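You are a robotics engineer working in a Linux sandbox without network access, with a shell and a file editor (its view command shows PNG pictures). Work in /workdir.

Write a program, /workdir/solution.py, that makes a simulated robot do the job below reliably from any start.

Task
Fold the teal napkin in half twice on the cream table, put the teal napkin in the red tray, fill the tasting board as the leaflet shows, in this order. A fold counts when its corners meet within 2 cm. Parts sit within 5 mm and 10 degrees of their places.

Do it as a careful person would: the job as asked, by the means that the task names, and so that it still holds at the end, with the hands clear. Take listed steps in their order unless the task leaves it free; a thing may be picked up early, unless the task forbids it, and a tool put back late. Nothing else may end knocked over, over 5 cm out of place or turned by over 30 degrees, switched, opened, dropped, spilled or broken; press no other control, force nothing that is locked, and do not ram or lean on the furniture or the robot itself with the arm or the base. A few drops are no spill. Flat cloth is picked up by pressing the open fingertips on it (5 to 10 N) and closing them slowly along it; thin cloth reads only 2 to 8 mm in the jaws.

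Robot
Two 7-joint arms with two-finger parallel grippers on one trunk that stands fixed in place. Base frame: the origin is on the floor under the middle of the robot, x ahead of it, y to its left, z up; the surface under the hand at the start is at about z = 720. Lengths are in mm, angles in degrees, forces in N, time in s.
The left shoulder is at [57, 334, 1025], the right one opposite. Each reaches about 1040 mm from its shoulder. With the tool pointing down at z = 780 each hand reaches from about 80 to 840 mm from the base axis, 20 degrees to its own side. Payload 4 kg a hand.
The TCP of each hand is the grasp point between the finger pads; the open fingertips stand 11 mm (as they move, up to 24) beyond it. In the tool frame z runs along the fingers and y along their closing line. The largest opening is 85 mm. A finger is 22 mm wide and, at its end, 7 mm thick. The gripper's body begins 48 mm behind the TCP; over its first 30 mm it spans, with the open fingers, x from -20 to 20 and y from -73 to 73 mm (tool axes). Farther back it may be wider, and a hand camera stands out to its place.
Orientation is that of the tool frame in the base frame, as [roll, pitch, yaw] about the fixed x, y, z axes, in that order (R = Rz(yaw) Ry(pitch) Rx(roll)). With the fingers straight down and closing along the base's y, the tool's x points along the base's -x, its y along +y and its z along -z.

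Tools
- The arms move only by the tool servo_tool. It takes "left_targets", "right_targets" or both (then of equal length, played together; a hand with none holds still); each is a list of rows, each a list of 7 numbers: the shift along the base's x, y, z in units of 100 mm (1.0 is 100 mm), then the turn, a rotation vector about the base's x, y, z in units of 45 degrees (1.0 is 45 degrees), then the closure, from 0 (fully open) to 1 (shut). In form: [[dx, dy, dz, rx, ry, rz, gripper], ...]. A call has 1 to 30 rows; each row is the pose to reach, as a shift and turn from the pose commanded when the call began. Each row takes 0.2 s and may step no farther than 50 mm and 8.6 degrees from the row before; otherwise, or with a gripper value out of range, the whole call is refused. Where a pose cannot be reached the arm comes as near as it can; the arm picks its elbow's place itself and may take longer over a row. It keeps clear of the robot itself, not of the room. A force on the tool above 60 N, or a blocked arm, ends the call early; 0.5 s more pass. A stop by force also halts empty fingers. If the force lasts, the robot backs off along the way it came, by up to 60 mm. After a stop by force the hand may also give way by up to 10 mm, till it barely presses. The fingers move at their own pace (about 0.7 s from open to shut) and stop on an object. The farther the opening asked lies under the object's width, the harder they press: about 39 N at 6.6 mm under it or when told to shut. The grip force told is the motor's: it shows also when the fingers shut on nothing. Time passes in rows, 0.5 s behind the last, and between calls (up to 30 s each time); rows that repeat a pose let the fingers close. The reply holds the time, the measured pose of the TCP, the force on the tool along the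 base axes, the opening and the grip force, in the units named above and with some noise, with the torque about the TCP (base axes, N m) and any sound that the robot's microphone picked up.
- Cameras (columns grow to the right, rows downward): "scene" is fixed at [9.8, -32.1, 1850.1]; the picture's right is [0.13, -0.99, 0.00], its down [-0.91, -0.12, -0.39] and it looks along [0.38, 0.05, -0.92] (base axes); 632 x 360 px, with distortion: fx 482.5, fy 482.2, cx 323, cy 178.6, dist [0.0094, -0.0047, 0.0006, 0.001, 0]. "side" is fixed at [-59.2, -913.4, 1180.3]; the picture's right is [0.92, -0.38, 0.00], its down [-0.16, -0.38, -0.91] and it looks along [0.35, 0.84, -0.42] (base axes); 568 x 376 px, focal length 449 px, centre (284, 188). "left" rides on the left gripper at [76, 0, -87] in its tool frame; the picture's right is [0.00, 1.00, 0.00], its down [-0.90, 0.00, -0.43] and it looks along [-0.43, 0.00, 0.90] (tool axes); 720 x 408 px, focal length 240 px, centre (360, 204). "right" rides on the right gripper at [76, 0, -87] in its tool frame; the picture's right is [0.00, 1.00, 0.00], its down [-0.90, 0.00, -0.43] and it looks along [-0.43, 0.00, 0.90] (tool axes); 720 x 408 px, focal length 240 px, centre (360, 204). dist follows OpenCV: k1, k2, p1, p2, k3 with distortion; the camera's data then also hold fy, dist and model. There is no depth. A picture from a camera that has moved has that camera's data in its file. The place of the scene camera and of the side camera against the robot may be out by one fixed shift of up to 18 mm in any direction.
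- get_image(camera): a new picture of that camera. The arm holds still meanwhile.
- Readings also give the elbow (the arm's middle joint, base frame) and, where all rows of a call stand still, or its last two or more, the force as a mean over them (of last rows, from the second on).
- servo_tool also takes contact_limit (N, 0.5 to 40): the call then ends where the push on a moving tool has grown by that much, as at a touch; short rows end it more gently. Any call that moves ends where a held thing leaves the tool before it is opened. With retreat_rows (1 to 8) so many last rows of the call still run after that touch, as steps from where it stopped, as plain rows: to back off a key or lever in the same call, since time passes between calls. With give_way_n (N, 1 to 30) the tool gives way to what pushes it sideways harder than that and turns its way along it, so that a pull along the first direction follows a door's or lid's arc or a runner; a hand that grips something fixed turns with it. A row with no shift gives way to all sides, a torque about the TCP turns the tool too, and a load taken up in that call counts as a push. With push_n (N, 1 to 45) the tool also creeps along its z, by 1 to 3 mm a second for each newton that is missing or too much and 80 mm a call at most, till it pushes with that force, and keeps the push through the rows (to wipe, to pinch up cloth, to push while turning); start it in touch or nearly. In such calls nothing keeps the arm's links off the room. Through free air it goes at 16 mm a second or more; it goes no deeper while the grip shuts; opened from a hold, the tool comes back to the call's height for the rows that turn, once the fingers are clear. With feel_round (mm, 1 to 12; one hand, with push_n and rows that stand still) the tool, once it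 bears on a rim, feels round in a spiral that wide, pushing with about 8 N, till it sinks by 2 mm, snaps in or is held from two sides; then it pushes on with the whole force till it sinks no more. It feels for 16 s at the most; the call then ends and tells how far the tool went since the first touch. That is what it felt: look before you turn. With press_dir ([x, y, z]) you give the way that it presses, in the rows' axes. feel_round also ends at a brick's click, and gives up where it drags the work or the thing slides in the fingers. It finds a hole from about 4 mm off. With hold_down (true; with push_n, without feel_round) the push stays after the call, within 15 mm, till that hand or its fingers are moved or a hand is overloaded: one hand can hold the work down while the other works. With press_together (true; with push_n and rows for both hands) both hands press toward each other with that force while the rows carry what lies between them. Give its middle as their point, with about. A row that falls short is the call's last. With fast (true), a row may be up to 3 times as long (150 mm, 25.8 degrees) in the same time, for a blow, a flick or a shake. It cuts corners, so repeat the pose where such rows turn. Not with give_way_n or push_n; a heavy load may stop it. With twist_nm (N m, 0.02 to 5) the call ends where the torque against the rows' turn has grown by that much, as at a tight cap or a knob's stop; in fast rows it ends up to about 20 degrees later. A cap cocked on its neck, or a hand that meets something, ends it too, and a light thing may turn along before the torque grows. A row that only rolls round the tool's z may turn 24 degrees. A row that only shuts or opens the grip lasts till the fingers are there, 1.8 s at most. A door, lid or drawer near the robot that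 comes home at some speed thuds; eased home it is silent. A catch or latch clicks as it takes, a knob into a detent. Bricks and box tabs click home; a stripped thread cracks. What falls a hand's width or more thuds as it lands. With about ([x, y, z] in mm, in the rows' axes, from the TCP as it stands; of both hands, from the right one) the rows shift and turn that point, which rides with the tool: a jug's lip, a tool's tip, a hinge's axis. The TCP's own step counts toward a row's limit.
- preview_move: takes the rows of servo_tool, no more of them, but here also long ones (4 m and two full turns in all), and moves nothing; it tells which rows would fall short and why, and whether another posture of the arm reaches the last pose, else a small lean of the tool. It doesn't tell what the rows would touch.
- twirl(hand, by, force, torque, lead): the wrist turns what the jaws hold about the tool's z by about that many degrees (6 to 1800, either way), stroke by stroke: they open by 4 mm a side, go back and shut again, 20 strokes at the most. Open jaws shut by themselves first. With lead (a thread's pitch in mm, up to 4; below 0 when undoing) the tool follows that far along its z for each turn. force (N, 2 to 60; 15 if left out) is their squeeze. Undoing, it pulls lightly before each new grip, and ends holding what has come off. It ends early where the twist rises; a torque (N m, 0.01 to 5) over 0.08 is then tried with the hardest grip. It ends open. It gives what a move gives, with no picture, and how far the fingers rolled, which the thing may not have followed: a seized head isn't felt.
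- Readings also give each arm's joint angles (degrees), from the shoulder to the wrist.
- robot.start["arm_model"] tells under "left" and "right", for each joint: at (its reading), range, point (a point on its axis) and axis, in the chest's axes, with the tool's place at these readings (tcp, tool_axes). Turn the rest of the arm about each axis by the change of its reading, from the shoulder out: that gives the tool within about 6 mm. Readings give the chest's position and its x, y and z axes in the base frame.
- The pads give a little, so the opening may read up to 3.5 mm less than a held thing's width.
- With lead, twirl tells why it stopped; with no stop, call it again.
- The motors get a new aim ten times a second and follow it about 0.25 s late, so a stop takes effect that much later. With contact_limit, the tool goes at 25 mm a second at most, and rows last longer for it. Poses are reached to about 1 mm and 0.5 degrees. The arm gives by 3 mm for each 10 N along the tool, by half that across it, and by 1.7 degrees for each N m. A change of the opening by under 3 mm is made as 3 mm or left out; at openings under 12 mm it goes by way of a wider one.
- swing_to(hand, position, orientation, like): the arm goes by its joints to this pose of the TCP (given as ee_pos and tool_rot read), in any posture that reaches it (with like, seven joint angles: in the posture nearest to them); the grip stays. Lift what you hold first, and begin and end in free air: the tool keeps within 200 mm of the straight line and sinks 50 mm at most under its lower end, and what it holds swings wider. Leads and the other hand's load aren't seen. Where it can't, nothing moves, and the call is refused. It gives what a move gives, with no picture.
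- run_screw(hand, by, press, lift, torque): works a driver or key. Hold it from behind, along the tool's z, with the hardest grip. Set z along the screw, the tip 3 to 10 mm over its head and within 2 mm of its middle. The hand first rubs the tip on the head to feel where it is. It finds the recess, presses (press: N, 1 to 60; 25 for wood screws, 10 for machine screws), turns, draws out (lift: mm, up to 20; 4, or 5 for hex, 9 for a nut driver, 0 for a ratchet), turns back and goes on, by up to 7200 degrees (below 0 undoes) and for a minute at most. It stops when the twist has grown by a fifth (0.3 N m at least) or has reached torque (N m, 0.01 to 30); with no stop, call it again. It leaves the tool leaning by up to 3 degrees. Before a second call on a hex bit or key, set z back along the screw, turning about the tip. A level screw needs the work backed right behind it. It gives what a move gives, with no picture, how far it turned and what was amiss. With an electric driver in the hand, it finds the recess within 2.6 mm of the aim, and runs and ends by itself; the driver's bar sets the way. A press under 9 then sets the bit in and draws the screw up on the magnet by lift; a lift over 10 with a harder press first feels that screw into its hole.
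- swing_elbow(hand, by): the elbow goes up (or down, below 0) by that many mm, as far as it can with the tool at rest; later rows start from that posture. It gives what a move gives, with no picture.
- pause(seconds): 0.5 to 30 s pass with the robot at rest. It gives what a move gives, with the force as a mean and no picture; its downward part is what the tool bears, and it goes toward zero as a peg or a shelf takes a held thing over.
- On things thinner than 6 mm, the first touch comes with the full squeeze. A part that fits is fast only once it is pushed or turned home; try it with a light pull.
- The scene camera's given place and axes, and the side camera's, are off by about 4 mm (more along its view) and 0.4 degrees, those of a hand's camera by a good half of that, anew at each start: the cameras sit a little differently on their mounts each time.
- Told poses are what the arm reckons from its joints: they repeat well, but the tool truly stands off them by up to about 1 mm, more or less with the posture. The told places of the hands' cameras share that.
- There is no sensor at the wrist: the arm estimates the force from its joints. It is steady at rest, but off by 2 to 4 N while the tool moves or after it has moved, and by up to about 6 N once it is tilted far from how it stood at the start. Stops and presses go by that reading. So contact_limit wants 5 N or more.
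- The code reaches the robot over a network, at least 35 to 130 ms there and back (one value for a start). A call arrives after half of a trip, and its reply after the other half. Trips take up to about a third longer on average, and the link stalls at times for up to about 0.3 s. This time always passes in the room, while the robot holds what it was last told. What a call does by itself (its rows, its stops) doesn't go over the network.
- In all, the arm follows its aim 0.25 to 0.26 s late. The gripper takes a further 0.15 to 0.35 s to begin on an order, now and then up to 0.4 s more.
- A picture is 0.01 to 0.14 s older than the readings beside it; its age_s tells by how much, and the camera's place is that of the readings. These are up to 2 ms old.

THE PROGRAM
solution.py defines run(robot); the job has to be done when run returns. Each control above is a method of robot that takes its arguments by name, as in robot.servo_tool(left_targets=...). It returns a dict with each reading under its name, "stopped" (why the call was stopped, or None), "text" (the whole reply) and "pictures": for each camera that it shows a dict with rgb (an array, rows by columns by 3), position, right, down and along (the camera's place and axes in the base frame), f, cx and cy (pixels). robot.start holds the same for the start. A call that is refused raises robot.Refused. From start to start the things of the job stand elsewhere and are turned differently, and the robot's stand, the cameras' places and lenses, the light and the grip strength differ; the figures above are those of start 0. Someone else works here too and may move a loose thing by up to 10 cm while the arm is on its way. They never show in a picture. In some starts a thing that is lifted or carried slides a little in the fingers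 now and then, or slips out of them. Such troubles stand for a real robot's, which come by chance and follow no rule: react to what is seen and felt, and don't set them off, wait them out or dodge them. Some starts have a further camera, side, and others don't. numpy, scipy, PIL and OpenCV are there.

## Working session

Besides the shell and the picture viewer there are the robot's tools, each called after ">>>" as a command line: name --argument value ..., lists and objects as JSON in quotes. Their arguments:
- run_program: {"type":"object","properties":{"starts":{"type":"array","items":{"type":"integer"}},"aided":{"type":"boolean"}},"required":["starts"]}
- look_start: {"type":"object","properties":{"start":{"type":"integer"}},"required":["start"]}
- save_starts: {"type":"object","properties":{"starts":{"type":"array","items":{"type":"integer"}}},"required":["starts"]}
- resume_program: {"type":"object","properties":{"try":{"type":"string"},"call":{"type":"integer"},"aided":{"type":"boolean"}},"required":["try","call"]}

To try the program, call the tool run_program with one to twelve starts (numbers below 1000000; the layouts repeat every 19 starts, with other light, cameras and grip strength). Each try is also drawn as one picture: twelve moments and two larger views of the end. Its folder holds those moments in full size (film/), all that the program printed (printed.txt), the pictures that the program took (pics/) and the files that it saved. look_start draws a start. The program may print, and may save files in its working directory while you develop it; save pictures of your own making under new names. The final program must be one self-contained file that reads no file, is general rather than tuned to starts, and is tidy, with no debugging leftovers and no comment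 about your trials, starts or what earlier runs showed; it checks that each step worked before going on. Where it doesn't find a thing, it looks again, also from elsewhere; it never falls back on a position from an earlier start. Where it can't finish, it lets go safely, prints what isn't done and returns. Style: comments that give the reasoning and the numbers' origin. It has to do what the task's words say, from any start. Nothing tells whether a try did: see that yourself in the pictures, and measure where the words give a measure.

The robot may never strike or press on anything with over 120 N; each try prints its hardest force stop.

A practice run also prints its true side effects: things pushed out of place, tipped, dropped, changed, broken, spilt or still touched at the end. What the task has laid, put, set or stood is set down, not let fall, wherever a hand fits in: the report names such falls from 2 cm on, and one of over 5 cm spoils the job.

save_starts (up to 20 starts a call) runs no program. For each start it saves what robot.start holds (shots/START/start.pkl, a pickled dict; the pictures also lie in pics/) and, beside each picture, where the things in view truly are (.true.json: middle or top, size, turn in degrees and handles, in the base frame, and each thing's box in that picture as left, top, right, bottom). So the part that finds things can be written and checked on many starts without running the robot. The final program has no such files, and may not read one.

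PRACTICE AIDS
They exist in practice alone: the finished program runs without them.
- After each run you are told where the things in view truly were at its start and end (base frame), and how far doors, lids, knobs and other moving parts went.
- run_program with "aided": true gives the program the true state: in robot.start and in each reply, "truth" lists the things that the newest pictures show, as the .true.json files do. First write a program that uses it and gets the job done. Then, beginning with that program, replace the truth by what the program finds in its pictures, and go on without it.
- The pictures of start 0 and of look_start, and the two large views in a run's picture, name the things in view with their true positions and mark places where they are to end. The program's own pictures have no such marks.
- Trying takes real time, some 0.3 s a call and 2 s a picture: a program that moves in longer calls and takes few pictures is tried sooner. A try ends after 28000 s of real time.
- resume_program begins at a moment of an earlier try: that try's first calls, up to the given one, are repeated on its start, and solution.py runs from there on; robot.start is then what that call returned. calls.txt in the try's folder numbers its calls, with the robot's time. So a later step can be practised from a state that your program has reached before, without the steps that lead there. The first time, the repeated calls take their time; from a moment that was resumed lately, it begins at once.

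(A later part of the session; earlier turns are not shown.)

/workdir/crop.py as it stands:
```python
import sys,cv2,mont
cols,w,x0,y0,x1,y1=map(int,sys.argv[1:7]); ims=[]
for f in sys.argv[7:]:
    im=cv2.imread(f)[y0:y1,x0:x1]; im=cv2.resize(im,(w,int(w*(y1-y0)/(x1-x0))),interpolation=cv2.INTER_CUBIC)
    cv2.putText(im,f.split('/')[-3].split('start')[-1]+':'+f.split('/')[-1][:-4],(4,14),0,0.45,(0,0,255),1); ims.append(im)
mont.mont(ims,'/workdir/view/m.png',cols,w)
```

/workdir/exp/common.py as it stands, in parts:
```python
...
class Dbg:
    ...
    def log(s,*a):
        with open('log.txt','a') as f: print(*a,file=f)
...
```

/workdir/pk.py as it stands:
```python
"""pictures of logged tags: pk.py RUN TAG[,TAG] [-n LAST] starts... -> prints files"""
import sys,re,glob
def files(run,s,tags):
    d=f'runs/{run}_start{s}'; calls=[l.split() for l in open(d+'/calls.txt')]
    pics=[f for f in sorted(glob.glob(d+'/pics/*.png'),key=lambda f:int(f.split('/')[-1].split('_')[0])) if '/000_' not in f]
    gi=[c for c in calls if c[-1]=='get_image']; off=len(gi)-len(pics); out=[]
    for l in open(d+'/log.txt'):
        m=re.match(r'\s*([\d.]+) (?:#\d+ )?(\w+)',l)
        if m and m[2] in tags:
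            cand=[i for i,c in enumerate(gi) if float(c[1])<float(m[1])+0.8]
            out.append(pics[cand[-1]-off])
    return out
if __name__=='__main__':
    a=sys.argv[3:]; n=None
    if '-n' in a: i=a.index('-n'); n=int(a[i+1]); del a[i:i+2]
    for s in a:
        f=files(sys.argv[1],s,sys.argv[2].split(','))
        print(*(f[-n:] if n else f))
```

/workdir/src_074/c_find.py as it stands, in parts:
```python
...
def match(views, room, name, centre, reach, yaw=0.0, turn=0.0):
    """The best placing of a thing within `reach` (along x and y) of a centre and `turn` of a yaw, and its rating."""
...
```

```bash
cd /workdir; for r in 068 069; do python3 fs.py $r | sed -E 's/score [0-9./]+\|//g' | cut -c1-330 | grep -vE "^ +look [0-9]+\[[0-9x]+\]t[0-9]+ (look|p|A)" ; done
```

```text
3850 
  F265 P2.0/34|2.0/34 U2.0/33|2.0/34 hang 16,26z7/8/0/7 2.0/34|2.0/34 drag 4,6 
    look 5,6[318x159]t7 crea 4,5 look 5,6[158x318]t7 stag 5,6L311/314 P2.3/34|66.4/1 stag 5,6L305/310 stag 5,6L305/311 P2.3/33|2.9/30 pinc 5,5L248/250 U2.3/34|2.9/30 hang 24z4/14/0/5 2.3/34|2.9/30 drag 13 look 14[166x157]t16 
3851 
  F336 P2.0/45|2.0/45 U2.0/44|2.0/45 hang 10,21z0/6/5/6 2.0/44|2.0/45 drag 5,6 
    look 4,6[313x157]t6 crea 4,5 look 5,5[156x312]t5 stag 5,5L311/308 P5.1/6|66.7/3 A3.9/16|67.1/4 stag 4,6L300/300 stag 5,6L295/297 P3.5/15|2.7/45 pinc 4,7L246/249 U3.5/16|2.7/45 hang 24z0/1/14/10 3.5/16|2.7/45 drag 13 look 13[156x160]t28 
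3852 
  F339 P2.4/6|4.0/6 A2.0/13|2.8/8 A2.0/13|2.0/29 U2.0/12|2.0/29 hang 7,17z4/2/0/6 2.0/13|2.0/30 drag 2,5 
    look 2,5[312x157]t16 crea 2,5 look 1,5[157x310]t10 stag 1,5L312/313 P6.0/5|66.4/2 A3.6/10|66.4/2 A4.4/3|66.4/2 A3.6/11|66.4/2 stag 2,5L304/305 stag 2,5L302/302 P3.6/10|3.6/29 pinc 2,6L248/249 U3.6/10|3.2/29 hang 12z6/1/0/5 3.6/10|3.2/28 drag 7 look 7[158x157]t10 
3853 
  F277 P2.0/44|2.0/44 U2.0/43|2.0/44 hang 12,17z2/6/0/1 2.0/44|2.0/44 drag 6,7 
    look 6,7[316x157]t10 crea 5,6 look 5,7[157x315]t6 stag 5,7L309/310 P2.8/43|66.4/2 stag 5,7L301/302 stag 6,7L298/299 P2.8/43|4.8/5 A2.8/44|3.2/13 pinc 4,12L250/256 U2.4/44|3.2/14 hang 38z12/23/0/15 2.8/44|3.2/14 drag 27 look 26[160x171]t18 
3854 
  F263 P2.1/32|2.1/32 U2.1/32|2.1/32 hang 14,27z1/5/3/0 2.1/31|2.1/31 drag 5,11 
    look 6,10[319x159]t14 crea 5,11 look 5,11[158x315]t8 stag 5,11L306/312 P3.1/30|67.1/2 stag 4,9L301/307 stag 4,9L297/303 P3.1/29|7.3/4 A3.1/30|6.0/7 A3.1/29|4.4/32 A3.1/29|4.7/22 pinc 4,31L253/276 U3.1/30|4.7/22 hang 53z0/38/40/34 2.9/29|4.7/21 drag 41 look 41[160x170]t27 
3855 
  F249 P1.9/31|1.9/30 U1.9/31|1.9/31 hang 25,28z1/0/10/3 1.9/30|1.9/31 drag 7,19 
    look 7,19[156x316]t18 crea 6,16 look 5,17[156x314]t16 stag 5,17L311/303 P5.1/4|66.4/1 A3.2/31|66.9/2 stag 5,20L306/292 stag 5,20L303/288 P3.2/31|6.4/5 A3.2/31|4.0/3 A3.2/30|4.0/5 A3.2/31|3.5/10 pinc 3,20L250/240 U3.2/31|3.5/10 hang 39z0/4/16/6 3.2/31|3.5/10 drag 19 look 19[161x161]t24 
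3856 
  F237 P2.1/37|2.1/37 U2.1/37|2.1/37 hang 10,12z9/8/0/3 2.1/36|2.1/37 drag 2,8 
    look 2,8[323x162]t9 crea 2,6 look 2,6[162x323]t7 stag 2,6L313/314 P2.1/37|66.8/2 P2.4/34|66.8/2 stag 2,6L305/307 stag 4,6L303/304 P2.4/34|2.8/37 pinc 4,5L245/246 U2.4/34|2.8/37 hang 60z7/8/0/4 2.1/34|2.8/37 drag 23 look 23[167x176]t18 
3857 
  F232 P2.1/42|2.1/42 U2.1/42|2.1/42 hang 9,28z10/10/0/9 2.1/42|2.1/42 drag 2,7 
    look 2,7[316x159]t12 crea 2,5 look 2,5[158x316]t9 stag 2,5L311/311 P10.5/41|67.2/3 A2.7/6|67.2/3 A2.3/41|67.2/3 stag 3,4L304/305 stag 3,3L301/303 P2.3/42|2.7/38 pinc 1,7L246/252 U2.3/42|2.7/37 hang 42z21/26/0/19 2.3/42|2.7/38 drag 41 look 41[176x174]t21 
3858 
  F339 P7.5/10|2.0/36 A1.7/36|2.0/36 U1.7/36|2.0/35 hang 16,36z12/0/0/7 1.7/36|2.0/36 drag 13,14 
    look 13,13[320x157]t22 crea 11,13 look 11,13[157x319]t15 stag 12,13L308/307 P3.1/10|66.6/2 A2.7/22|66.6/2 stag 12,12L300/295 stag 12,13L296/290 P2.7/22|2.7/26 pinc 7,14L253/245 U2.7/22|2.7/26 hang 30z21/15/0/21 2.7/22|2.7/26 drag 27 look 27[158x168]t27 
3859 
  F351 P3.7/5|1.9/34 A1.9/12|1.9/34 A1.9/34|1.9/33 U1.9/34|1.9/34 hang 10,19z4/5/1/0 1.9/33|1.9/34 drag 3,4 
    look 3,4[157x316]t10 crea 3,5 look 4,5[157x314]t9 stag 3,5L311/311 P2.8/34|67.3/3 stag 3,3L305/306 stag 3,4L300/302 P2.5/34|2.8/34 pinc 4,5L241/248 U2.5/34|2.8/34 hang 41z13/10/6/0 2.5/34|2.8/34 drag 28 look 28[159x168]t29 
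3860
3861 
  F390 P3.7/6|1.9/38 A1.9/11|1.9/38 A1.9/38|1.9/38 U1.9/38|1.9/38 hang 17,22z4/0/5/7 1.9/38|1.9/37 drag 2,10 
    look 2,10[158x313]t11 crea 2,6 look 2,5[158x312]t6 stag 1,5L310/311 P8.1/27|66.7/2 A6.8/26|66.7/1 A7.1/26|66.7/2 A2.8/15|66.7/2 stag 2,6L301/303 stag 1,5L298/300 P2.8/14|4.7/4 A2.8/14|3.1/6 A2.8/14|3.1/4 A2.8/15|2.8/38 pinc 2,11L257/251 U2.8/14|2.8/38 hang 37z0/11/14/29 2.8/14|2.8/38 drag 32 look 32[157x171]t31 
100 
  F233 5.5/3 4.1/3 2.0/27 P2.0/27|2.0/27 U2.0/27|2.0/26 hang 16,28z0/6/5/3 2.0/26|2.0/26 drag 7,7 
    look 7,7[317x160]t10 crea 6,7 look 6,6[159x315]t7 P2.9/27|3.5/27 stag 8,8L256/268 pinc 8,8L256/268 U2.9/27|3.5/26 hang 29z0/6/12/3 2.9/27|3.2/27 drag 8 look 8[161x160]t11 
101
102 
  F263 2.1/26 2.1/33 2.1/31 P2.1/36|2.1/33 U2.1/36|2.1/32 hang 12,31z0/6/6/3 2.1/36|2.1/33 drag 7,8 
    look 7,8[158x318]t8 crea 7,8 look 7,7[158x316]t7 P5.5/4|8.1/10 A3.7/9|3.2/36 A3.7/12|3.2/36 stag 6,7L274/278 pinc 6,7L274/278 U3.7/12|3.2/36 hang 19z0/4/9/3 3.2/12|3.2/35 drag 9 look 9[160x159]t11 
103
104
105
106 
  F267 2.3/14 7.2/2 2.0/19 P2.0/22|6.4/3 A2.0/22|3.2/2 A2.0/22|3.2/3 A2.0/22|2.0/24 U2.0/21|2.0/24 hang 9,19z6/9/0/6 2.0/22|2.0/23 drag 5,8 
    look 5,8[160x318]t9 crea 5,7 look 5,7[160x317]t8 P0.8/17|6.4/3 A0.8/17|3.6/3 A0.8/17|2.3/4 A0.8/17|2.3/5 P2.3/22|2.3/5 stag 7,10L265/275 pinc 7,10L265/275 U2.3/22|2.3/5 hang 83z41/47/4/0 2.3/22|2.3/5 drag 104 look 104[175x210]t30 
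107 
  F323 2.1/33 2.1/40 2.1/33 p2.1 P2.1/41|4.8/5 A2.1/41|2.5/5 A2.1/41|2.1/41 U2.1/41|2.1/41 hang 14,21z0/1/6/8 2.1/41|2.1/41 drag 6,10 
    look 6,10[316x157]t12 crea 5,6 look 5,6[158x315]t12 P2.9/41|2.9/41 stag 5,5L250/246 pinc 5,5L250/246 U2.9/40|2.9/41 hang 31z18/0/17/28 2.9/40|2.9/40 drag 21 look 21[161x167]t17 
108
109
110 
  F314 2.0/35 2.0/36 2.0/35 P2.0/36|2.0/36 U2.0/36|2.0/36 hang 10,14z7/10/0/3 2.0/35|2.0/36 drag 5,10 
    look 5,10[160x319]t11 crea 4,8 look 4,9[161x318]t10 P3.5/11|4.3/10 A3.1/18|3.9/12 A3.1/17|3.1/35 stag 5,8L276/280 pinc 5,8L276/280 U2.7/17|3.1/36 hang 30z3/9/0/3 2.7/17|3.1/36 drag 10 look 11[162x164]t15 
111 
  F264 2.0/36 2.0/37 2.0/37 P2.0/37|2.0/36 U2.0/37|2.0/37 hang 26,31z8/12/0/4 2.0/36|2.0/36 drag 8,14 
    look 8,14[159x318]t13 crea 5,13 look 5,13[159x316]t11 P11.2/36|3.2/36 A11.2/37|3.2/37 A2.9/37|3.2/36 stag 6,16L241/253 pinc 6,16L241/253 U2.9/37|3.2/37 hang 31z15/27/0/6 2.9/36|3.2/37 drag 23 look 23[170x160]t25 
```

```bash
cd /workdir; grep -n "OPENING =\|PINCH_FORCE =\|LAYER =\|HEM_DEPTH =\|_CORNER" src/d_outline.py src_068/d_outline.py src_069/d_outline.py; diff src_069/f_napkin.py src/f_napkin.py | head -150; diff src_069/e_cloth.py src/e_cloth.py | head -120; cat exp/e13.py
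```

```text
src/d_outline.py:7:PINCH_FORCE = 8.0     # within the 5 to 10 N that pick cloth up
src/d_outline.py:8:PINCH_OPENING = 46.0  # flat cloth needs this much room between the fingers to buckle into a ridge
src/d_outline.py:9:FOLD_OPENING = 50.0   # enough to raise two layers; with more room they buckle beside the middle
src/d_outline.py:10:HEM_DEPTH = 15.0      # pinch this far in from a hem: half a finger's width and 4 mm
src/d_outline.py:11:FREE_CORNER = (33.0, PINCH_OPENING)   # depth along the bisector and opening at which both fingertips stand on cloth
src/d_outline.py:12:HEAP_CORNER = (18.0, 34.0)            # the same for a corner of the heap, where other layers begin close behind it
src/d_outline.py:13:LAYER = 0.7           # what each thickness of cloth adds to the reading of the shut jaws
src_068/d_outline.py:7:PINCH_FORCE = 8.0     # within the 5 to 10 N that pick cloth up
src_068/d_outline.py:8:PINCH_OPENING = 46.0  # flat cloth needs this much room between the fingers to buckle into a ridge
src_068/d_outline.py:9:HEM_DEPTH = 15.0      # pinch this far in from a hem: half a finger's width and 4 mm
src_068/d_outline.py:10:FREE_CORNER = (33.0, PINCH_OPENING)   # depth along the bisector and opening at which both fingertips stand on cloth
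src_068/d_outline.py:11:HEAP_CORNER = (18.0, 34.0)            # the same for a corner of the heap, where other layers begin close behind it
src_068/d_outline.py:12:LAYER = 0.7           # what each thickness of cloth adds to the reading of the shut jaws
src_069/d_outline.py:7:PINCH_FORCE = 8.0     # within the 5 to 10 N that pick cloth up
src_069/d_outline.py:8:PINCH_OPENING = 46.0  # flat cloth needs this much room between the fingers to buckle into a ridge
src_069/d_outline.py:9:HEM_DEPTH = 15.0      # pinch this far in from a hem: half a finger's width and 4 mm
src_069/d_outline.py:10:FREE_CORNER = (33.0, PINCH_OPENING)   # depth along the bisector and opening at which both fingertips stand on cloth
src_069/d_outline.py:11:HEAP_CORNER = (18.0, 34.0)            # the same for a corner of the heap, where other layers begin close behind it
src_069/d_outline.py:12:LAYER = 0.7           # what each thickness of cloth adds to the reading of the shut jaws
11a12
>         self.stacked = False   # whether other corners lie under that one
13,14c14
<         self.relaid = 0
<         self.deadline = 1400.0
---
>         self.handled = 0    # how often it has been trailed
94c94,95
<         self.take_corner("right", corner, HEAP_CORNER)
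---
>         single, self.stacked = self.stacked, False
>         self.take_corner("right", corner, HEAP_CORNER, single=single)
177,178c178,179
<         smoothed = 0
<         while self.arms.reply["clock"] < self.deadline:
---
>         smoothed, deadline = 0, self.arms.reply["clock"] + 1200   # time for about ten fresh starts
>         while self.arms.reply["clock"] < deadline:
180c181
<             corners = outline.square(0)
---
>             corners = outline.square()
185c186
<                 if corners and smoothed < 2 and self.smooth(corners, smoothed):
---
>                 if corners and smoothed < 3 and self.smooth(corners, smoothed):
188,189c189,190
<                 # The longer it has taken, the more creases there are that no handling will take out.
<                 flaw = 6 + len(self.tried) + self.relaid
---
>                 # The more it has been handled, the more creases there are that nothing will take out.
>                 flaw = 6 + self.handled
192c193
<                 pair, smoothed = self.neighbours(outline), 0
---
>                 pair, smoothed, self.handled = self.neighbours(outline), 0, self.handled + 1
195d195
<                     self.relaid += 2
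209c209
<         faulty = [(hand, c) for hand, c in zip(("right", "right", "left", "left"), corners) if c.angle < 80 or c.blunt > 4.5]
---
>         faulty = [(hand, c) for hand, c in zip(("right", "right", "left", "left"), corners) if c.angle < 80 or c.blunt > 4.5 + again]
212c212,214
<             if corner.blunt > 4.5:
---
>             if corner.blunt > 7.5 and again != 1:
>                 self.iron_corner(hand, corner, False)
>             elif corner.blunt > 4.5:
215,217c217
<                 pose = self.pinch_pose(hand, corner.p + 30 * corner.inward, bearing(corner.inward))
<                 self.job.travel(hand, pose.but(opening=0.0).shifted(35 * UP))
<                 self.iron(hand, pose)
---
>                 self.iron_corner(hand, corner, True)
221,222c221,222
<         way, short = unit(far - near), norm(longer[0][1] - longer[1][1]) - norm(far - near)
<         rhombus = short > (13 if again else 9)
---
>         way, short = unit(far - near), max(norm(longer[0][1] - longer[1][1]), np.sqrt(2) * SIDE - 8) - norm(far - near)
>         rhombus = short > 9 + 4 * again
239c239
<     def fold(self, opening, stretch, end):
---
>     def fold(self, stretch, end):
248c248
<         length = (SIDE - opening) / 2 + 4
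---
>         length = (SIDE - FOLD_OPENING) / 2 + 4
320c320
<             grips[hand] = self.pinch_pose(hand, hem - side * HEM_DEPTH * across, bearing(across), 50.0)
---
>             grips[hand] = self.pinch_pose(hand, hem - side * HEM_DEPTH * across, bearing(across), FOLD_OPENING)
323c323
<         self.fold(50.0, 8, self.spot.centre[0] + SIDE / 4)
---
>         self.fold(8, self.spot.centre[0] + SIDE / 4)
353a354
>         self.check_fold("first", box, outline, (SIDE + 14, SIDE / 2 + 12))
367c368
<         way, opening = unit(far - near), dbg.var('op', 66.0)
---
>         way = unit(far - near)
373,374c374,375
<             pose = Pose(at(place, TABLE + 11 * np.sin(np.radians(lean))), bearing(way) + side * 270, -lean * side * across, opening)
<             return pose.but(p=pose.p - tip_reach(opening) * pose.axes[:, 2])
---
>             pose = Pose(at(place, TABLE + 11 * np.sin(np.radians(lean))), bearing(way) + side * 270, -lean * side * across, FOLD_OPENING)
>             return pose.but(p=pose.p - tip_reach(FOLD_OPENING) * pose.axes[:, 2])
382c383
<         self.fold(opening, 5, max(self.room.near_edge + 191, 480))
---
>         self.fold(5, max(self.room.near_edge + 191, 480))
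384a386,394
>     def check_fold(self, which, box, outline, limits):
>         """Layers that are out of line stand out of the pile: corners 20 mm apart make it at least 10 mm too large."""
>         dbg.log('  CHECK', which, box.size.round(1))  #D
>         if np.any(box.size > limits):
>             # The open corners trail at the near right; the uppermost of them undoes the folds when it is lifted.
>             self.tail, self.stacked = min(outline.corners, key=lambda c: c.p.sum(), default=None), True
>             self.tried.clear()
>             raise Setback(f"the corners of the {which} fold do not meet")
> 
388c398
<             dbg.log('FLAT', self.arms.reply['clock'], dbg.now()); dbg.cap += 80  #D
---
>             dbg.log('FLAT', self.arms.reply['clock'], dbg.now())  #D
390,391c400
<             corners = self.spread()
<             self.first_fold(corners)
---
>             self.first_fold(self.spread())
394a404
>             self.check_fold("second", box, outline, SIDE / 2 + 10.5)
398c408
<             self.job.retry(action, lambda: self.put_down(self.spot.centre))
---
>             self.job.retry(action, lambda: self.put_down(self.spot.centre), 4)
87,88c87,88
<     def pinch_layers(self, grips, layers, pinned=False):
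<         """Pinches flat layers with one hand or with both at once, which raises one straight ridge between them.
---
>     def pinch_layers(self, grips, layers):
>         """Pinches one or two flat layers with both hands at once, which raises one straight ridge between them.
90,91c90,91
<         With `pinned` the fingertips stand on the cloth already. A ridge that lacks a layer is ironed out and taken
<         anew with more room between the fingers, a crumpled one with less.
---
>         If a hand lacks a layer, the ridge is ironed out and taken anew, with more room between that hand's fingers;
>         if it is crumpled, with less.
93,96c93,95
<         arms, todo = self.arms, dict(grips)
<         for attempt in range(3):
<             if attempt or not pinned:
<                 self.job.go({hand: [pose.shifted(9 * UP), pose.shifted(3 * UP)] for hand, pose in todo.items()}, step=30)
---
>         arms, least = self.arms, {1: 1.6, 2: 2.95}[layers]   # a ridge of one layer reads 2.3 to 2.8 mm, one of two 3 to 4.3
>         for attempt in range(4):
>             self.job.go({hand: [pose.shifted(9 * UP), pose.shifted(3 * UP)] for hand, pose in grips.items()}, step=30)
98c97
<                         for hand, pose in todo.items()})
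---
>                         for hand, pose in grips.items()})
100,103c99,103
<             self.tighten(todo, layers)
<             excess = {hand: arms.width(hand) - 2 * LAYER * layers for hand in todo}
<             todo = {hand: pose for hand, pose in todo.items() if excess[hand] < -0.55 or (excess[hand] > 3.2 and attempt < 2)}
<             if not todo:
---
>             self.tighten(HANDS, layers)
>             # The pads give by 0.02 mm for each newton.
>             thick = {hand: arms.width(hand) + 0.02 * arms.squeeze(hand) for hand in HANDS}
>             change = {hand: 4 * (thick[hand] < least) - 5 * (thick[hand] > least + 3.5 and attempt < 2) for hand in HANDS}
>             if not any(change.values()):
105,107c105,107
<             self.press({hand: [arms.pose(hand).but(opening=o) for o in np.linspace(12, pose.opening - 2, 5)] for hand, pose in todo.items()})
<             self.job.go({hand: arms.pose(hand).shifted(14 * UP) for hand in todo})
<             todo = {hand: pose.but(opening=pose.opening - 7 * np.sign(excess[hand])) for hand, pose in todo.items()}
---
>             self.press({hand: [arms.pose(hand).but(opening=o) for o in np.linspace(12, pose.opening - 2, 5)] for hand, pose in grips.items()})
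>             self.job.go({hand: arms.pose(hand).shifted(14 * UP) for hand in HANDS})
>             grips = {hand: pose.but(opening=pose.opening + change[hand]) for hand, pose in grips.items()}
141a142,148
> 
>     def iron_corner(self, hand, corner, across):
>         """Irons a corner across its bisector, which takes out a ridge, or along it, which turns a dog's ear back."""
>         depth, opening = (30, PINCH_OPENING + 14) if across else (2 * corner.blunt + 14, 4 * corner.blunt + 24)
>         pose = self.pinch_pose(hand, corner.p + depth * corner.inward, bearing(corner.inward) + 90 * (not across))
>         self.job.travel(hand, pose.but(opening=0.0).shifted(35 * UP))
>         self.iron(hand, pose, min(opening, FULL_OPEN))
run0=run; Arms=X
Dbg.now=lambda s:time.strftime('%M:%S')
def run(robot):
    k=start_no(); dbg.cap=400; dbg.cap2=900; dbg.V=dict(napkin=not 1900<=k<3800,board=k>=1900,op=(50.,64.)[k%2]); log('V',dbg.V)
    try: run0(robot)
    except Limit: log('LIMIT')
```

```bash
cd /workdir; for s in 3864 3867 3866 3868 3870 3872 3873 3862 3871; do python3 pk.py 074 pinched -n 1 $s; done > /tmp/l.txt; cat /tmp/l.txt | tr '\n' ' '; python3 crop.py 3 620 220 60 500 270 $(cat /tmp/l.txt); for s in 3866 3870 3872 3873 3868 3864; do grep -E "look|stage|hang" runs/074_start$s/log.txt | grep -B1 -A1 stage | cut -d' ' -f3-15; done
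```

```text
runs/074_start3864/pics/248_right.png runs/074_start3867/pics/240_right.png runs/074_start3866/pics/261_right.png runs/074_start3868/pics/271_right.png runs/074_start3870/pics/240_right.png runs/074_start3872/pics/242_right.png runs/074_start3873/pics/230_right.png runs/074_start3862/pics/240_right.png runs/074_start3871/pics/342_right.png look [[668, -157, 728], [361, -132, 722], [356, -132, 722], [668, -162, 721]]
stage [[638, -167, 727], [390, -142, 721], [379, -138, 722], [646, -166, 721]]
hang [[316, -142, 761], [291, -159, 782], [302, -149, 756], [303, -144, 759]]
--
look [[462, -58, 721], [451, -59, 722], [464, -50, 730], [465, -53, 728]]
staged [[462, -58, 721], [451, -59, 722], [464, -50, 730], [465, -53, 728]]
look [[558, -362, 725], [554, -365, 728], [563, -358, 733], [563, -358, 731]]
look [[603, -248, 723], [292, -231, 722], [289, -233, 721], [604, -248, 721]]
stage [[569, -261, 721], [314, -236, 722], [311, -238, 721], [584, -252, 721]]
hang [[199, -259, 777], [193, -243, 767], [191, -242, 756], [192, -243, 761]]
--
look [[501, -158, 721], [514, -162, 724], [519, -158, 723], [516, -161, 722]]
staged [[501, -158, 721], [514, -162, 724], [519, -158, 723], [516, -161, 722]]
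look [[412, -473, 725], [424, -476, 728], [429, -469, 727], [425, -473, 726]]
look [[603, -274, 722], [294, -255, 724], [286, -255, 723], [599, -275, 721]]
stage [[581, -282, 723], [323, -265, 722], [306, -259, 723], [582, -280, 721]]
hang [[203, -264, 760], [184, -277, 783], [179, -267, 761], [198, -264, 759]]
--
look [[367, -211, 721], [357, -221, 725], [370, -207, 731], [373, -209, 728]]
staged [[367, -211, 721], [357, -221, 725], [370, -207, 731], [373, -209, 728]]
look [[548, -476, 725], [542, -488, 729], [555, -476, 734], [555, -477, 733]]
look [[625, -228, 727], [317, -222, 722], [309, -220, 721], [621, -228, 721]]
stage [[603, -236, 727], [347, -229, 722], [332, -224, 721], [603, -233, 721]]
hang [[271, -226, 760], [252, -240, 783], [257, -227, 755], [258, -224, 759]]
--
look [[740, -171, 721], [727, -168, 724], [744, -168, 727], [743, -175, 725]]
staged [[740, -171, 721], [727, -168, 724], [744, -168, 727], [743, -175, 725]]
look [[626, -470, 725], [617, -469, 728], [630, -469, 730], [628, -475, 728]]
look [[632, -218, 721], [625, -221, 722], [316, -204, 725], [318, -206, 721]]
stage [[613, -210, 721], [600, -213, 723], [355, -218, 724], [343, -210, 721]]
hang [[257, -220, 757], [262, -222, 776], [264, -251, 818], [257, -218, 762]]
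look [[602, -158, 728], [290, -146, 722], [286, -150, 721], [597, -159, 721]]
stage [[578, -166, 727], [311, -154, 722], [306, -157, 721], [579, -162, 721]]
hang [[227, -153, 758], [207, -154, 765], [211, -156, 755], [213, -148, 761]]
--
look [[482, -73, 721], [485, -74, 728], [485, -68, 728], [488, -75, 725]]
staged [[482, -73, 721], [485, -74, 728], [485, -68, 728], [488, -75, 725]]
look [[503, -396, 725], [506, -398, 731], [506, -393, 732], [508, -397, 730]]
```

View /workdir/view/m.png

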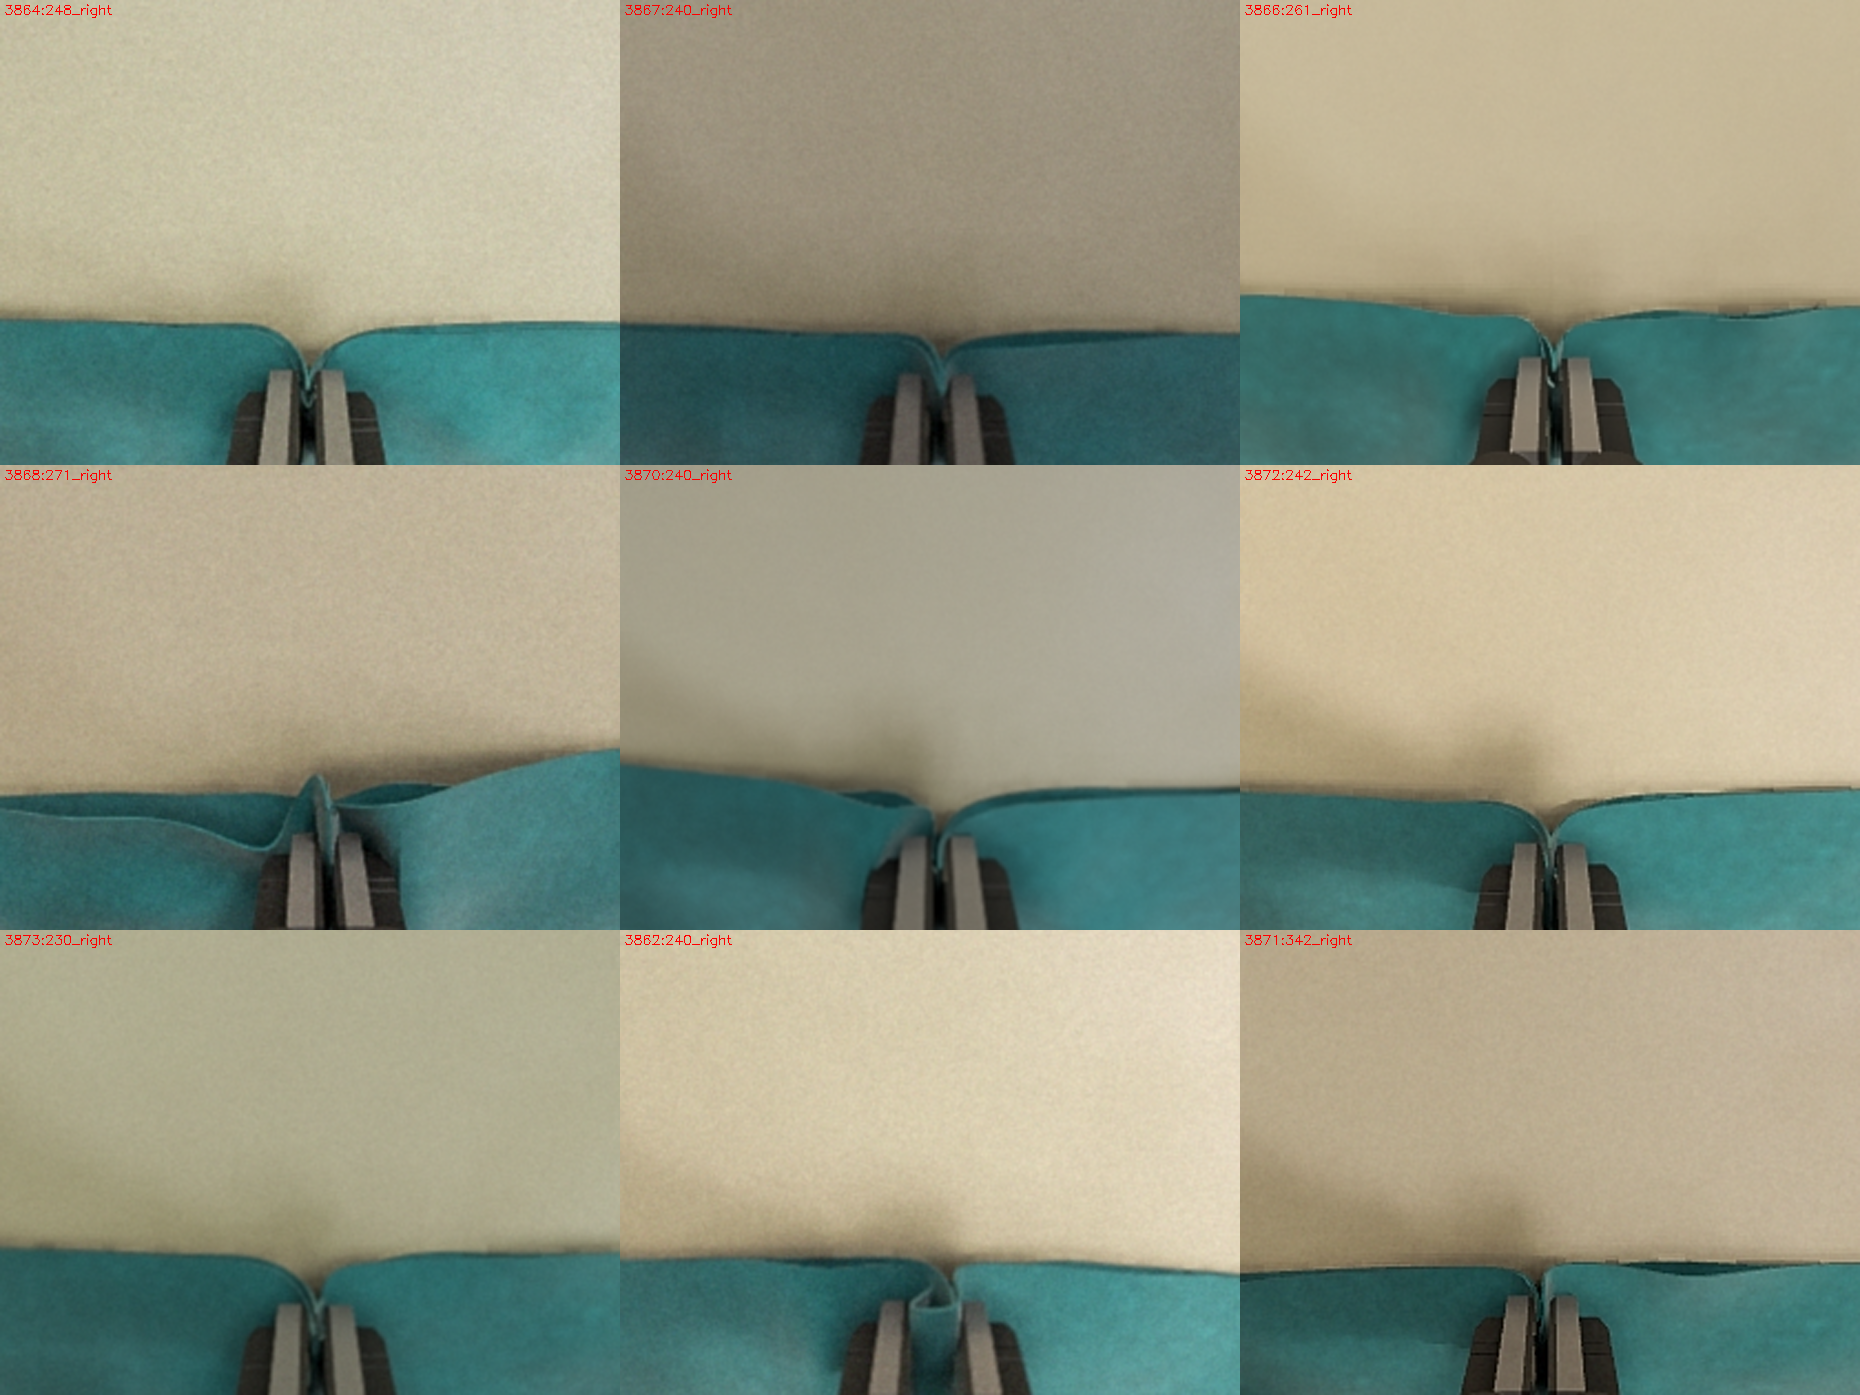

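```bash
cd /workdir; cat > sf.py <<'EOF'
"""second fold table"""
import sys,re,ast,glob,numpy as np,itertools
np.set_printoptions(suppress=True,linewidth=250)
def states(f):
    out=[]
    for l in open(f):
        m=re.match(r'\s*([\d.]+) #(\d+) (\w+) (\[\[.*\]\]) d .* top ([\d.]+)',l)
        if m: out.append((m[3],np.array(ast.literal_eval(m[4]),float),float(m[5])-720,int(m[2])))
        elif re.match(r'\s+(pinched|again) l',l): out.append(('w',re.sub(r'\s+',' ',l.strip()).replace('pinched l ','P').replace('again l ','A').replace(' r ','|'),0,0))
    return out
def folds(run):
    for d in sorted(glob.glob(f'runs/{run}_start*')):
        S=states(d+'/log.txt'); tags=[s[0] for s in S]
        for i in [i for i,t in enumerate(tags) if t=='creased']:
            try:
                a=tags.index('look',i); p=tags.index('pinched',a); h=tags.index('hang',p); e=tags.index('look',h)
                p1=max(j for j in range(i) if tags[j]=='pinched'); l1=max(j for j in range(p1) if tags[j]=='look'); g1=tags.index('dragged',p1)
            except ValueError: continue
            o=S[l1][1]; top=np.argsort(o[:,0])[:2]; bot=np.argsort(o[:,0])[2:]
            A=S[a][1]; nt,ft=sorted(top,key=lambda k:A[k,0]); nb,fb=sorted(bot,key=lambda k:A[k,0])
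            yield d,dict(l1=o,p1=S[p1][1],g1=S[g1][1],cr=S[i][1],A=A,P=S[p][1],H=S[h][1],E=S[e][1],t=S[e][2],n=S[a][3],w=[s[1] for s in S[a:p] if s[0]=='w']),(nt,nb,fb,ft)
if __name__=='__main__':
  for run in sys.argv[1:]:
    for d,s,(nt,nb,fb,ft) in folds(run):
        A,P,E=s['A'],s['P'],s['E']; f=lambda v:'(%3d,%3d)'%tuple(v[:2]); n=np.linalg.norm
        g1=[n(s['l1'][a]-s['l1'][b])-n(s['p1'][a]-s['p1'][b]) for a,b in((nt,nb),(ft,fb))]
        D=max(n(E[a]-E[b]) for a,b in itertools.combinations(range(4),2))
        print(d[5:8],d[14:].ljust(4),'g1 %2d %2d'%tuple(g1),'top-bot near',f(A[nt]-A[nb]),'far',f(A[ft]-A[fb]),'gather nt %2d nb %2d fb %2d ft %2d'%((P-A)[nt,0],(P-A)[nb,0],(A-P)[fb,0],(A-P)[ft,0]),'end nt',f(E[nt]-E[fb]),'nb',f(E[nb]-E[fb]),'ft',f(E[ft]-E[fb]),'D %3d t%2d'%(D,s['t']),len(s['w']),s['w'][-1] if s['w'] else '')
EOF
python3 sf.py 061 063 064 065 066 067 068 069 074; grep -n "def .*fold\|^        \"\"\"" src_043/f_napkin.py src_045/f_napkin.py src_056/f_napkin.py src_061/f_napkin.py | grep -A1 "fold" | cut -c1-190
```

```text
063 88   g1 34 42 top-bot near (  1,  3) far ( -3,  5) gather nt 33 nb 29 fb 32 ft 31 end nt ( -8, 36) nb (-12, 22) ft (  2,  2) D  37 t34 6 P3.7/7|3.7/19
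063 89   g1 36 30 top-bot near (  6,  3) far (  0,  0) gather nt 68 nb 53 fb 12 ft 12 end nt ( 48, -1) nb ( 28, -2) ft (  2, -2) D  48 t18 3 P2.4/41|3.2/43
063 90   g1 48 27 top-bot near ( -1,  3) far ( -1,  1) gather nt 47 nb 29 fb 33 ft 32 end nt ( 18,-11) nb ( -3, -3) ft ( -1, -1) D  22 t19 4 P2.7/35|2.7/30
063 91   g1 33 37 top-bot near (  6,  2) far (  6,  4) gather nt 31 nb 21 fb 11 ft 18 end nt ( 13,-16) nb ( -3,-13) ft (116, -3) D 119 t23 4 P2.9/25|3.2/23
063 92   g1 34 36 top-bot near (  5,  4) far (  5,  0) gather nt 48 nb 37 fb 31 ft 32 end nt ( 10,-29) nb ( -7,-29) ft (  0, -4) D  30 t18 4 P2.8/21|3.1/26
063 93   g1 33 38 top-bot near ( -1,  3) far (  0,  3) gather nt 35 nb 33 fb 26 ft 31 end nt (  0,  1) nb ( -2, -1) ft (  6, -2) D   9 t10 3 P2.6/42|3.3/42
063 94   g1 35 37 top-bot near (  8,  1) far (  6,  1) gather nt 29 nb  5 fb 34 ft 47 end nt (  0,  8) nb (-34, 23) ft ( 10,-10) D  55 t26 3 P2.9/37|3.1/33
063 95   g1 37 29 top-bot near (  5,  4) far (  3,  0) gather nt 49 nb 35 fb 29 ft 33 end nt ( 17, -7) nb (  0, -3) ft (  4, -4) D  19 t16 4 P2.3/35|3.0/35
063 96   g1 41 29 top-bot near (  2, -1) far (  1,  4) gather nt 30 nb 30 fb 29 ft 31 end nt (  2, -2) nb (  0,  0) ft (  4,  1) D   5 t11 3 P2.5/43|3.2/43
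063 97   g1 34 36 top-bot near (  8,  1) far (  5,  4) gather nt 41 nb 31 fb 36 ft 48 end nt ( 14, -7) nb ( -5, -4) ft ( 12, -5) D  19 t17 3 P3.1/23|5.6/2
063 99   g1 33 30 top-bot near (  3,  3) far ( -4, -1) gather nt 32 nb 30 fb 31 ft 29 end nt (  3,  0) nb ( -3, -2) ft (  2, -4) D   6 t10 6 P2.9/26|3.5/23
064 3820 g1 30 53 top-bot near ( -1,  1) far (-13, -8) gather nt 52 nb  8 fb 31 ft 41 end nt ( 19,-35) nb (-34,  9) ft ( 25, -8) D  69 t19 6 P2.9/27|2.4/26
064 3827 g1 32 24 top-bot near ( -5, -2) far (  4,  1) gather nt 32 nb 32 fb 27 ft 31 end nt ( 10,-24) nb (  8,-17) ft (  7, -7) D  26 t16 7 P10.8/31|3.2/26
064 3832 g1 37 30 top-bot near (  0,  2) far ( -2, -2) gather nt 33 nb 30 fb 32 ft 32 end nt (  1, -1) nb ( -2, -3) ft (  5, -6) D   8 t11 3 P2.9/27|4.0/17
064 3833 g1 36 30 top-bot near (  3, -3) far (  4, -2) gather nt 45 nb 44 fb 46 ft 48 end nt ( -1, -2) nb ( -4, -1) ft ( -1, -5) D   7 t12 4 P2.8/38|3.2/38
064 3834 g1 43 37 top-bot near (  8, -1) far (  4,  2) gather nt 47 nb 32 fb 45 ft 48 end nt (  2,  5) nb (-23,-10) ft ( -1,  1) D  29 t33 6 P2.9/42|2.9/42
064 3836 g1 44 36 top-bot near (  1,  0) far (  1,  6) gather nt 37 nb 34 fb 27 ft 41 end nt (  5, -7) nb ( -1, -4) ft ( 15, -9) D  18 t26 4 P3.3/24|3.6/20
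064 3841 g1 36 31 top-bot near (  2,  1) far ( -2,  3) gather nt 31 nb 29 fb 36 ft 44 end nt (  1, 10) nb ( -5,  9) ft ( 12, -8) D  24 t15 6 P2.4/7|3.1/24
064 3842 g1 35 35 top-bot near (  5,  2) far ( -7,  4) gather nt 46 nb 33 fb 46 ft 52 end nt ( -1, 13) nb (-34, 31) ft (  6,  5) D  47 t25 4 P3.0/31|2.7/31
068 3850 g1 29 39 top-bot near (  6,  1) far (  3,  4) gather nt 35 nb 36 fb 29 ft 29 end nt (  1,  3) nb ( -8, -1) ft (  3,  5) D  13 t16 2 P2.3/33|2.9/30
068 3851 g1 33 35 top-bot near (  2, -3) far (  5,  0) gather nt 35 nb 33 fb 25 ft 29 end nt ( -9,  6) nb (-10,  6) ft ( -1,  3) D  12 t28 3 P3.5/15|2.7/45
068 3852 g1 36 33 top-bot near ( -1,  0) far (  0,  4) gather nt 33 nb 34 fb 30 ft 31 end nt ( -1,  1) nb ( -2,  3) ft (  2,  4) D   7 t10 5 P3.6/10|3.6/29
068 3853 g1 33 37 top-bot near (  6, -3) far (  5, -1) gather nt 30 nb 26 fb 28 ft 29 end nt ( -6,  0) nb (-23,  9) ft ( -3, -6) D  26 t18 3 A2.8/44|3.2/13
068 3854 g1 36 33 top-bot near ( -4, -3) far (-10, -3) gather nt 31 nb 30 fb  6 ft 22 end nt ( 30,-26) nb ( 31,-22) ft ( 34,-22) D  40 t27 5 A3.1/29|4.7/22
068 3855 g1 35 37 top-bot near (  4,  8) far ( -5,  0) gather nt 34 nb 30 fb 31 ft 29 end nt (  7,  4) nb (  1, -4) ft (  2,  2) D  18 t24 6 A3.2/31|3.5/10
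068 3856 g1 36 28 top-bot near ( -1,  1) far ( -2,  1) gather nt 33 nb 32 fb 36 ft 36 end nt ( -5, 14) nb (-12, 15) ft (  1, -3) D  22 t18 3 P2.4/34|2.8/37
068 3857 g1 38 31 top-bot near (  2, -1) far (  2,  2) gather nt 35 nb 30 fb 30 ft 31 end nt ( -1, 16) nb (-21, 29) ft (  6, -2) D  41 t21 4 P2.3/42|2.7/38
068 3858 g1 43 35 top-bot near ( -5,  8) far ( -7,  7) gather nt 32 nb 30 fb 25 ft 29 end nt ( 14,-18) nb ( 13,-19) ft ( 23,-15) D  27 t27 3 P2.7/22|2.7/26
068 3859 g1 29 38 top-bot near (  0,  4) far ( -1, -4) gather nt 39 nb 35 fb 29 ft 31 end nt (  0,  5) nb (-12, 19) ft (  7,  2) D  27 t29 2 P2.5/34|2.8/34
068 3861 g1 27 30 top-bot near (  0, -2) far (  2,  0) gather nt 33 nb 28 fb 24 ft 27 end nt (  0,  0) nb (-19, 16) ft (  7, -3) D  32 t31 8 A2.8/15|2.8/38
069 100  g1 47 32 top-bot near ( -5,  1) far ( -5,  1) gather nt 31 nb 22 fb 22 ft 24 end nt (  5, -1) nb (  2,  3) ft (  4,  2) D   7 t11 1 P2.9/27|3.5/27
069 102  g1 38 32 top-bot near ( -3, -1) far ( -6,  3) gather nt 22 nb 21 fb 15 ft 15 end nt (  1,  3) nb (  1,  5) ft (  3,  4) D   8 t11 3 A3.7/12|3.2/36
069 106  g1 38 36 top-bot near (  2,  5) far (  1, -1) gather nt 23 nb 15 fb 21 ft 23 end nt ( 42,-55) nb ( -4, 22) ft ( 44,-70) D 104 t30 5 P2.3/22|2.3/5
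069 107  g1 37 30 top-bot near (  1,  3) far ( -3,  3) gather nt 32 nb 32 fb 27 ft 27 end nt ( 15,-10) nb ( 13,-13) ft ( 17,-12) D  20 t17 1 P2.9/41|2.9/41
069 110  g1 37 34 top-bot near (  2,  4) far ( -1,  0) gather nt 17 nb 16 fb 16 ft 16 end nt (  0,  2) nb ( -3, -3) ft (  4, -5) D  10 t15 3 A3.1/17|3.1/35
069 111  g1 38 33 top-bot near (  9,  5) far (  0,  1) gather nt 33 nb 29 fb 31 ft 31 end nt ( 13, -4) nb ( -7,  2) ft ( 11,-10) D  22 t25 3 A2.9/37|3.2/36
074 3862 g1 38 42 top-bot near (  5,  3) far (  1,  4) gather nt 25 nb 20 fb 16 ft 22 end nt ( 54,-79) nb (  0, 15) ft ( 40,-78) D 108 t28 11 A2.4/39|11.2/37
074 3863 g1 32 38 top-bot near (  6,  0) far (  3,  2) gather nt 23 nb 18 fb 11 ft 18 end nt ( 61,-106) nb ( -1, 10) ft ( 50,-106) D 131 t30 12 A12.9/22|12.5/22
074 3864 g1 36 33 top-bot near (  4,  4) far (  5,  1) gather nt 21 nb 20 fb 18 ft 24 end nt ( -1, -3) nb ( -5, -6) ft (  1, -6) D   9 t11 3 A2.9/27|4.0/28
074 3865 g1 50 35 top-bot near ( -3,  9) far (-10,  2) gather nt 22 nb 19 fb 17 ft 21 end nt (  3,-19) nb ( -1,-18) ft ( 17,-11) D  20 t18 12 A2.5/34|3.5/4
074 3866 g1 36 34 top-bot near (  5,  0) far (  0,  5) gather nt 29 nb 23 fb 22 ft 30 end nt ( 12, -9) nb ( -2, -3) ft (  5,  0) D  17 t19 3 A2.6/39|3.2/39
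074 3867 g1 38 32 top-bot near (  4,  0) far (  2,  0) gather nt 17 nb 18 fb 16 ft 16 end nt (  0,  0) nb ( -4, -1) ft (  3, -6) D   9 t14 2 A3.1/24|4.0/24
074 3868 g1 34 32 top-bot near ( -2,  2) far ( -7, -3) gather nt 39 nb 25 fb 19 ft 25 end nt ( 36,-21) nb (  0,  5) ft ( 17, -3) D  44 t21 1 P2.3/36|2.9/37
074 3870 g1 32 34 top-bot near (  3,  2) far ( -1,  0) gather nt 22 nb 22 fb 20 ft 34 end nt ( -1,  0) nb ( -5, -1) ft (  9,-11) D  17 t21 3 A2.7/25|2.7/25
074 3871 g1 49 47 top-bot near ( 11, -8) far (  7,  0) gather nt 23 nb 22 fb 10 ft 17 end nt ( 16,-22) nb (  1, -7) ft (  6, -6) D  27 t18 12 A2.2/40|3.3/9
074 3872 g1 32 33 top-bot near (  8,  0) far (  4,  1) gather nt 29 nb 20 fb 17 ft 22 end nt ( 17,-12) nb (  0, -4) ft (  5, -5) D  21 t18 3 A2.8/33|3.1/33
074 3873 g1 31 34 top-bot near (  8, -2) far (  4,  0) gather nt 30 nb 23 fb 18 ft 22 end nt ( 13,-13) nb ( -3, -6) ft (  2, -5) D  18 t20 3 A2.8/22|3.6/22
src_043/f_napkin.py:210:    def fold(self, grips, way, end, length, stretch):
src_043/f_napkin.py:211:        """Lifts the fold's line by `grips` so that both halves hang alike, and lays them down together.
src_043/f_napkin.py:214:        """
src_043/f_napkin.py:226:    def first_fold(self, corners):
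src_043/f_napkin.py:239:        """The rectangle round the folded napkin, its first axis the longer."""
src_043/f_napkin.py:247:        """Dabs a fold's loop flat between two places, so that it can no longer roll."""
src_043/f_napkin.py:255:        """Presses the wide-open fingertips on the folded napkin, which then slides and turns with them as a whole."""
src_043/f_napkin.py:264:    def second_fold(self):
src_043/f_napkin.py:291:    def folded(self, height=330.0):
src_043/f_napkin.py:292:        """The rectangle round the twice folded napkin, its first axis towards the last fold."""
src_043/f_napkin.py:301:        """Draws the napkin over the tray's rim by its last fold. It never hangs, so its layers stay on each other."""
src_045/f_napkin.py:14:        """Chooses the square nearest to the robot's middle that leaves room for the hands beside the board and rack.
--
src_045/f_napkin.py:215:    def fold(self, grips, layers, stretch, end):
src_045/f_napkin.py:216:        """Lifts the fold's line so that both halves hang alike, and draws them over the table's near edge up to x = end.
src_045/f_napkin.py:219:        """
src_045/f_napkin.py:258:    def first_fold(self, corners):
src_045/f_napkin.py:267:        """The rectangle round the folded napkin, its first axis the longer."""
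src_045/f_napkin.py:275:        """Dabs a fold's loop flat between two places, so that it can no longer roll."""
src_045/f_napkin.py:283:        """Presses the wide-open fingertips on the folded napkin, which then slides and turns with them as a whole."""
src_045/f_napkin.py:292:    def second_fold(self):
src_045/f_napkin.py:315:    def fold_twice(self):
src_045/f_napkin.py:332:    def folded(self, height=330.0):
src_045/f_napkin.py:333:        """The rectangle round the twice folded napkin, its first axis towards the last fold."""
src_045/f_napkin.py:342:        """Draws the napkin over the tray's rim by its last fold. It never hangs, so its layers stay on each other."""
src_056/f_napkin.py:14:        """Chooses the square nearest to the robot's middle that leaves room for the hands beside the board and rack.
--
src_056/f_napkin.py:222:    def fold(self, grips, layers, stretch, end):
src_056/f_napkin.py:223:        """Lifts the fold's line so that both halves hang alike, and draws them over the table's near edge up to x = end.
src_056/f_napkin.py:226:        """
--
src_056/f_napkin.py:275:        """Lets go of a fold and rises slantwise along the way that it was drawn, so that its ridge falls forwards."""
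src_056/f_napkin.py:280:    def first_fold(self, corners):
src_056/f_napkin.py:289:        """The rectangle round the folded napkin, its first axis the longer."""
src_056/f_napkin.py:297:        """Dabs a fold's loop flat between two places, so that it can no longer roll."""
src_056/f_napkin.py:305:        """Presses the wide-open fingertips on the folded napkin, which then slides and turns with them as a whole."""
src_056/f_napkin.py:314:    def second_fold(self):
src_056/f_napkin.py:338:    def fold_twice(self):
src_056/f_napkin.py:355:    def folded(self, height=330.0):
src_056/f_napkin.py:356:        """The rectangle round the twice folded napkin, its first axis towards the last fold."""
src_056/f_napkin.py:365:        """Draws the napkin over the tray's rim by its last fold. It never hangs, so its layers stay on each other."""
src_061/f_napkin.py:16:        """Chooses the square nearest to the robot's middle that leaves room for the hands beside the board and rack.
--
src_061/f_napkin.py:234:    def fold(self, opening, stretch, end):
src_061/f_napkin.py:235:        """Lifts the fold's line so that both halves hang alike, and draws them over the table's near edge up to x = end.
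src_061/f_napkin.py:238:        """
--
src_061/f_napkin.py:286:        """Lets go of a fold and rises slantwise along the way that it was drawn, so that its ridge falls forwards."""
src_061/f_napkin.py:291:    def first_fold(self, corners):
src_061/f_napkin.py:301:        """The rectangle round the folded napkin, its first axis the longer."""
src_061/f_napkin.py:309:        """Dabs a fold's loop flat between two places, so that it can no longer roll."""
src_061/f_napkin.py:317:        """Presses the wide-open fingertips on the folded napkin, which then slides and turns with them as a whole."""
src_061/f_napkin.py:334:    def second_fold(self):
src_061/f_napkin.py:376:    def fold_twice(self):
src_061/f_napkin.py:392:    def folded(self, height=330.0):
src_061/f_napkin.py:393:        """The rectangle round the twice folded napkin, its first axis towards the last fold."""
src_061/f_napkin.py:402:        """Draws the napkin over the tray's corner by its own middle, where all layers are one. It never hangs."""
```

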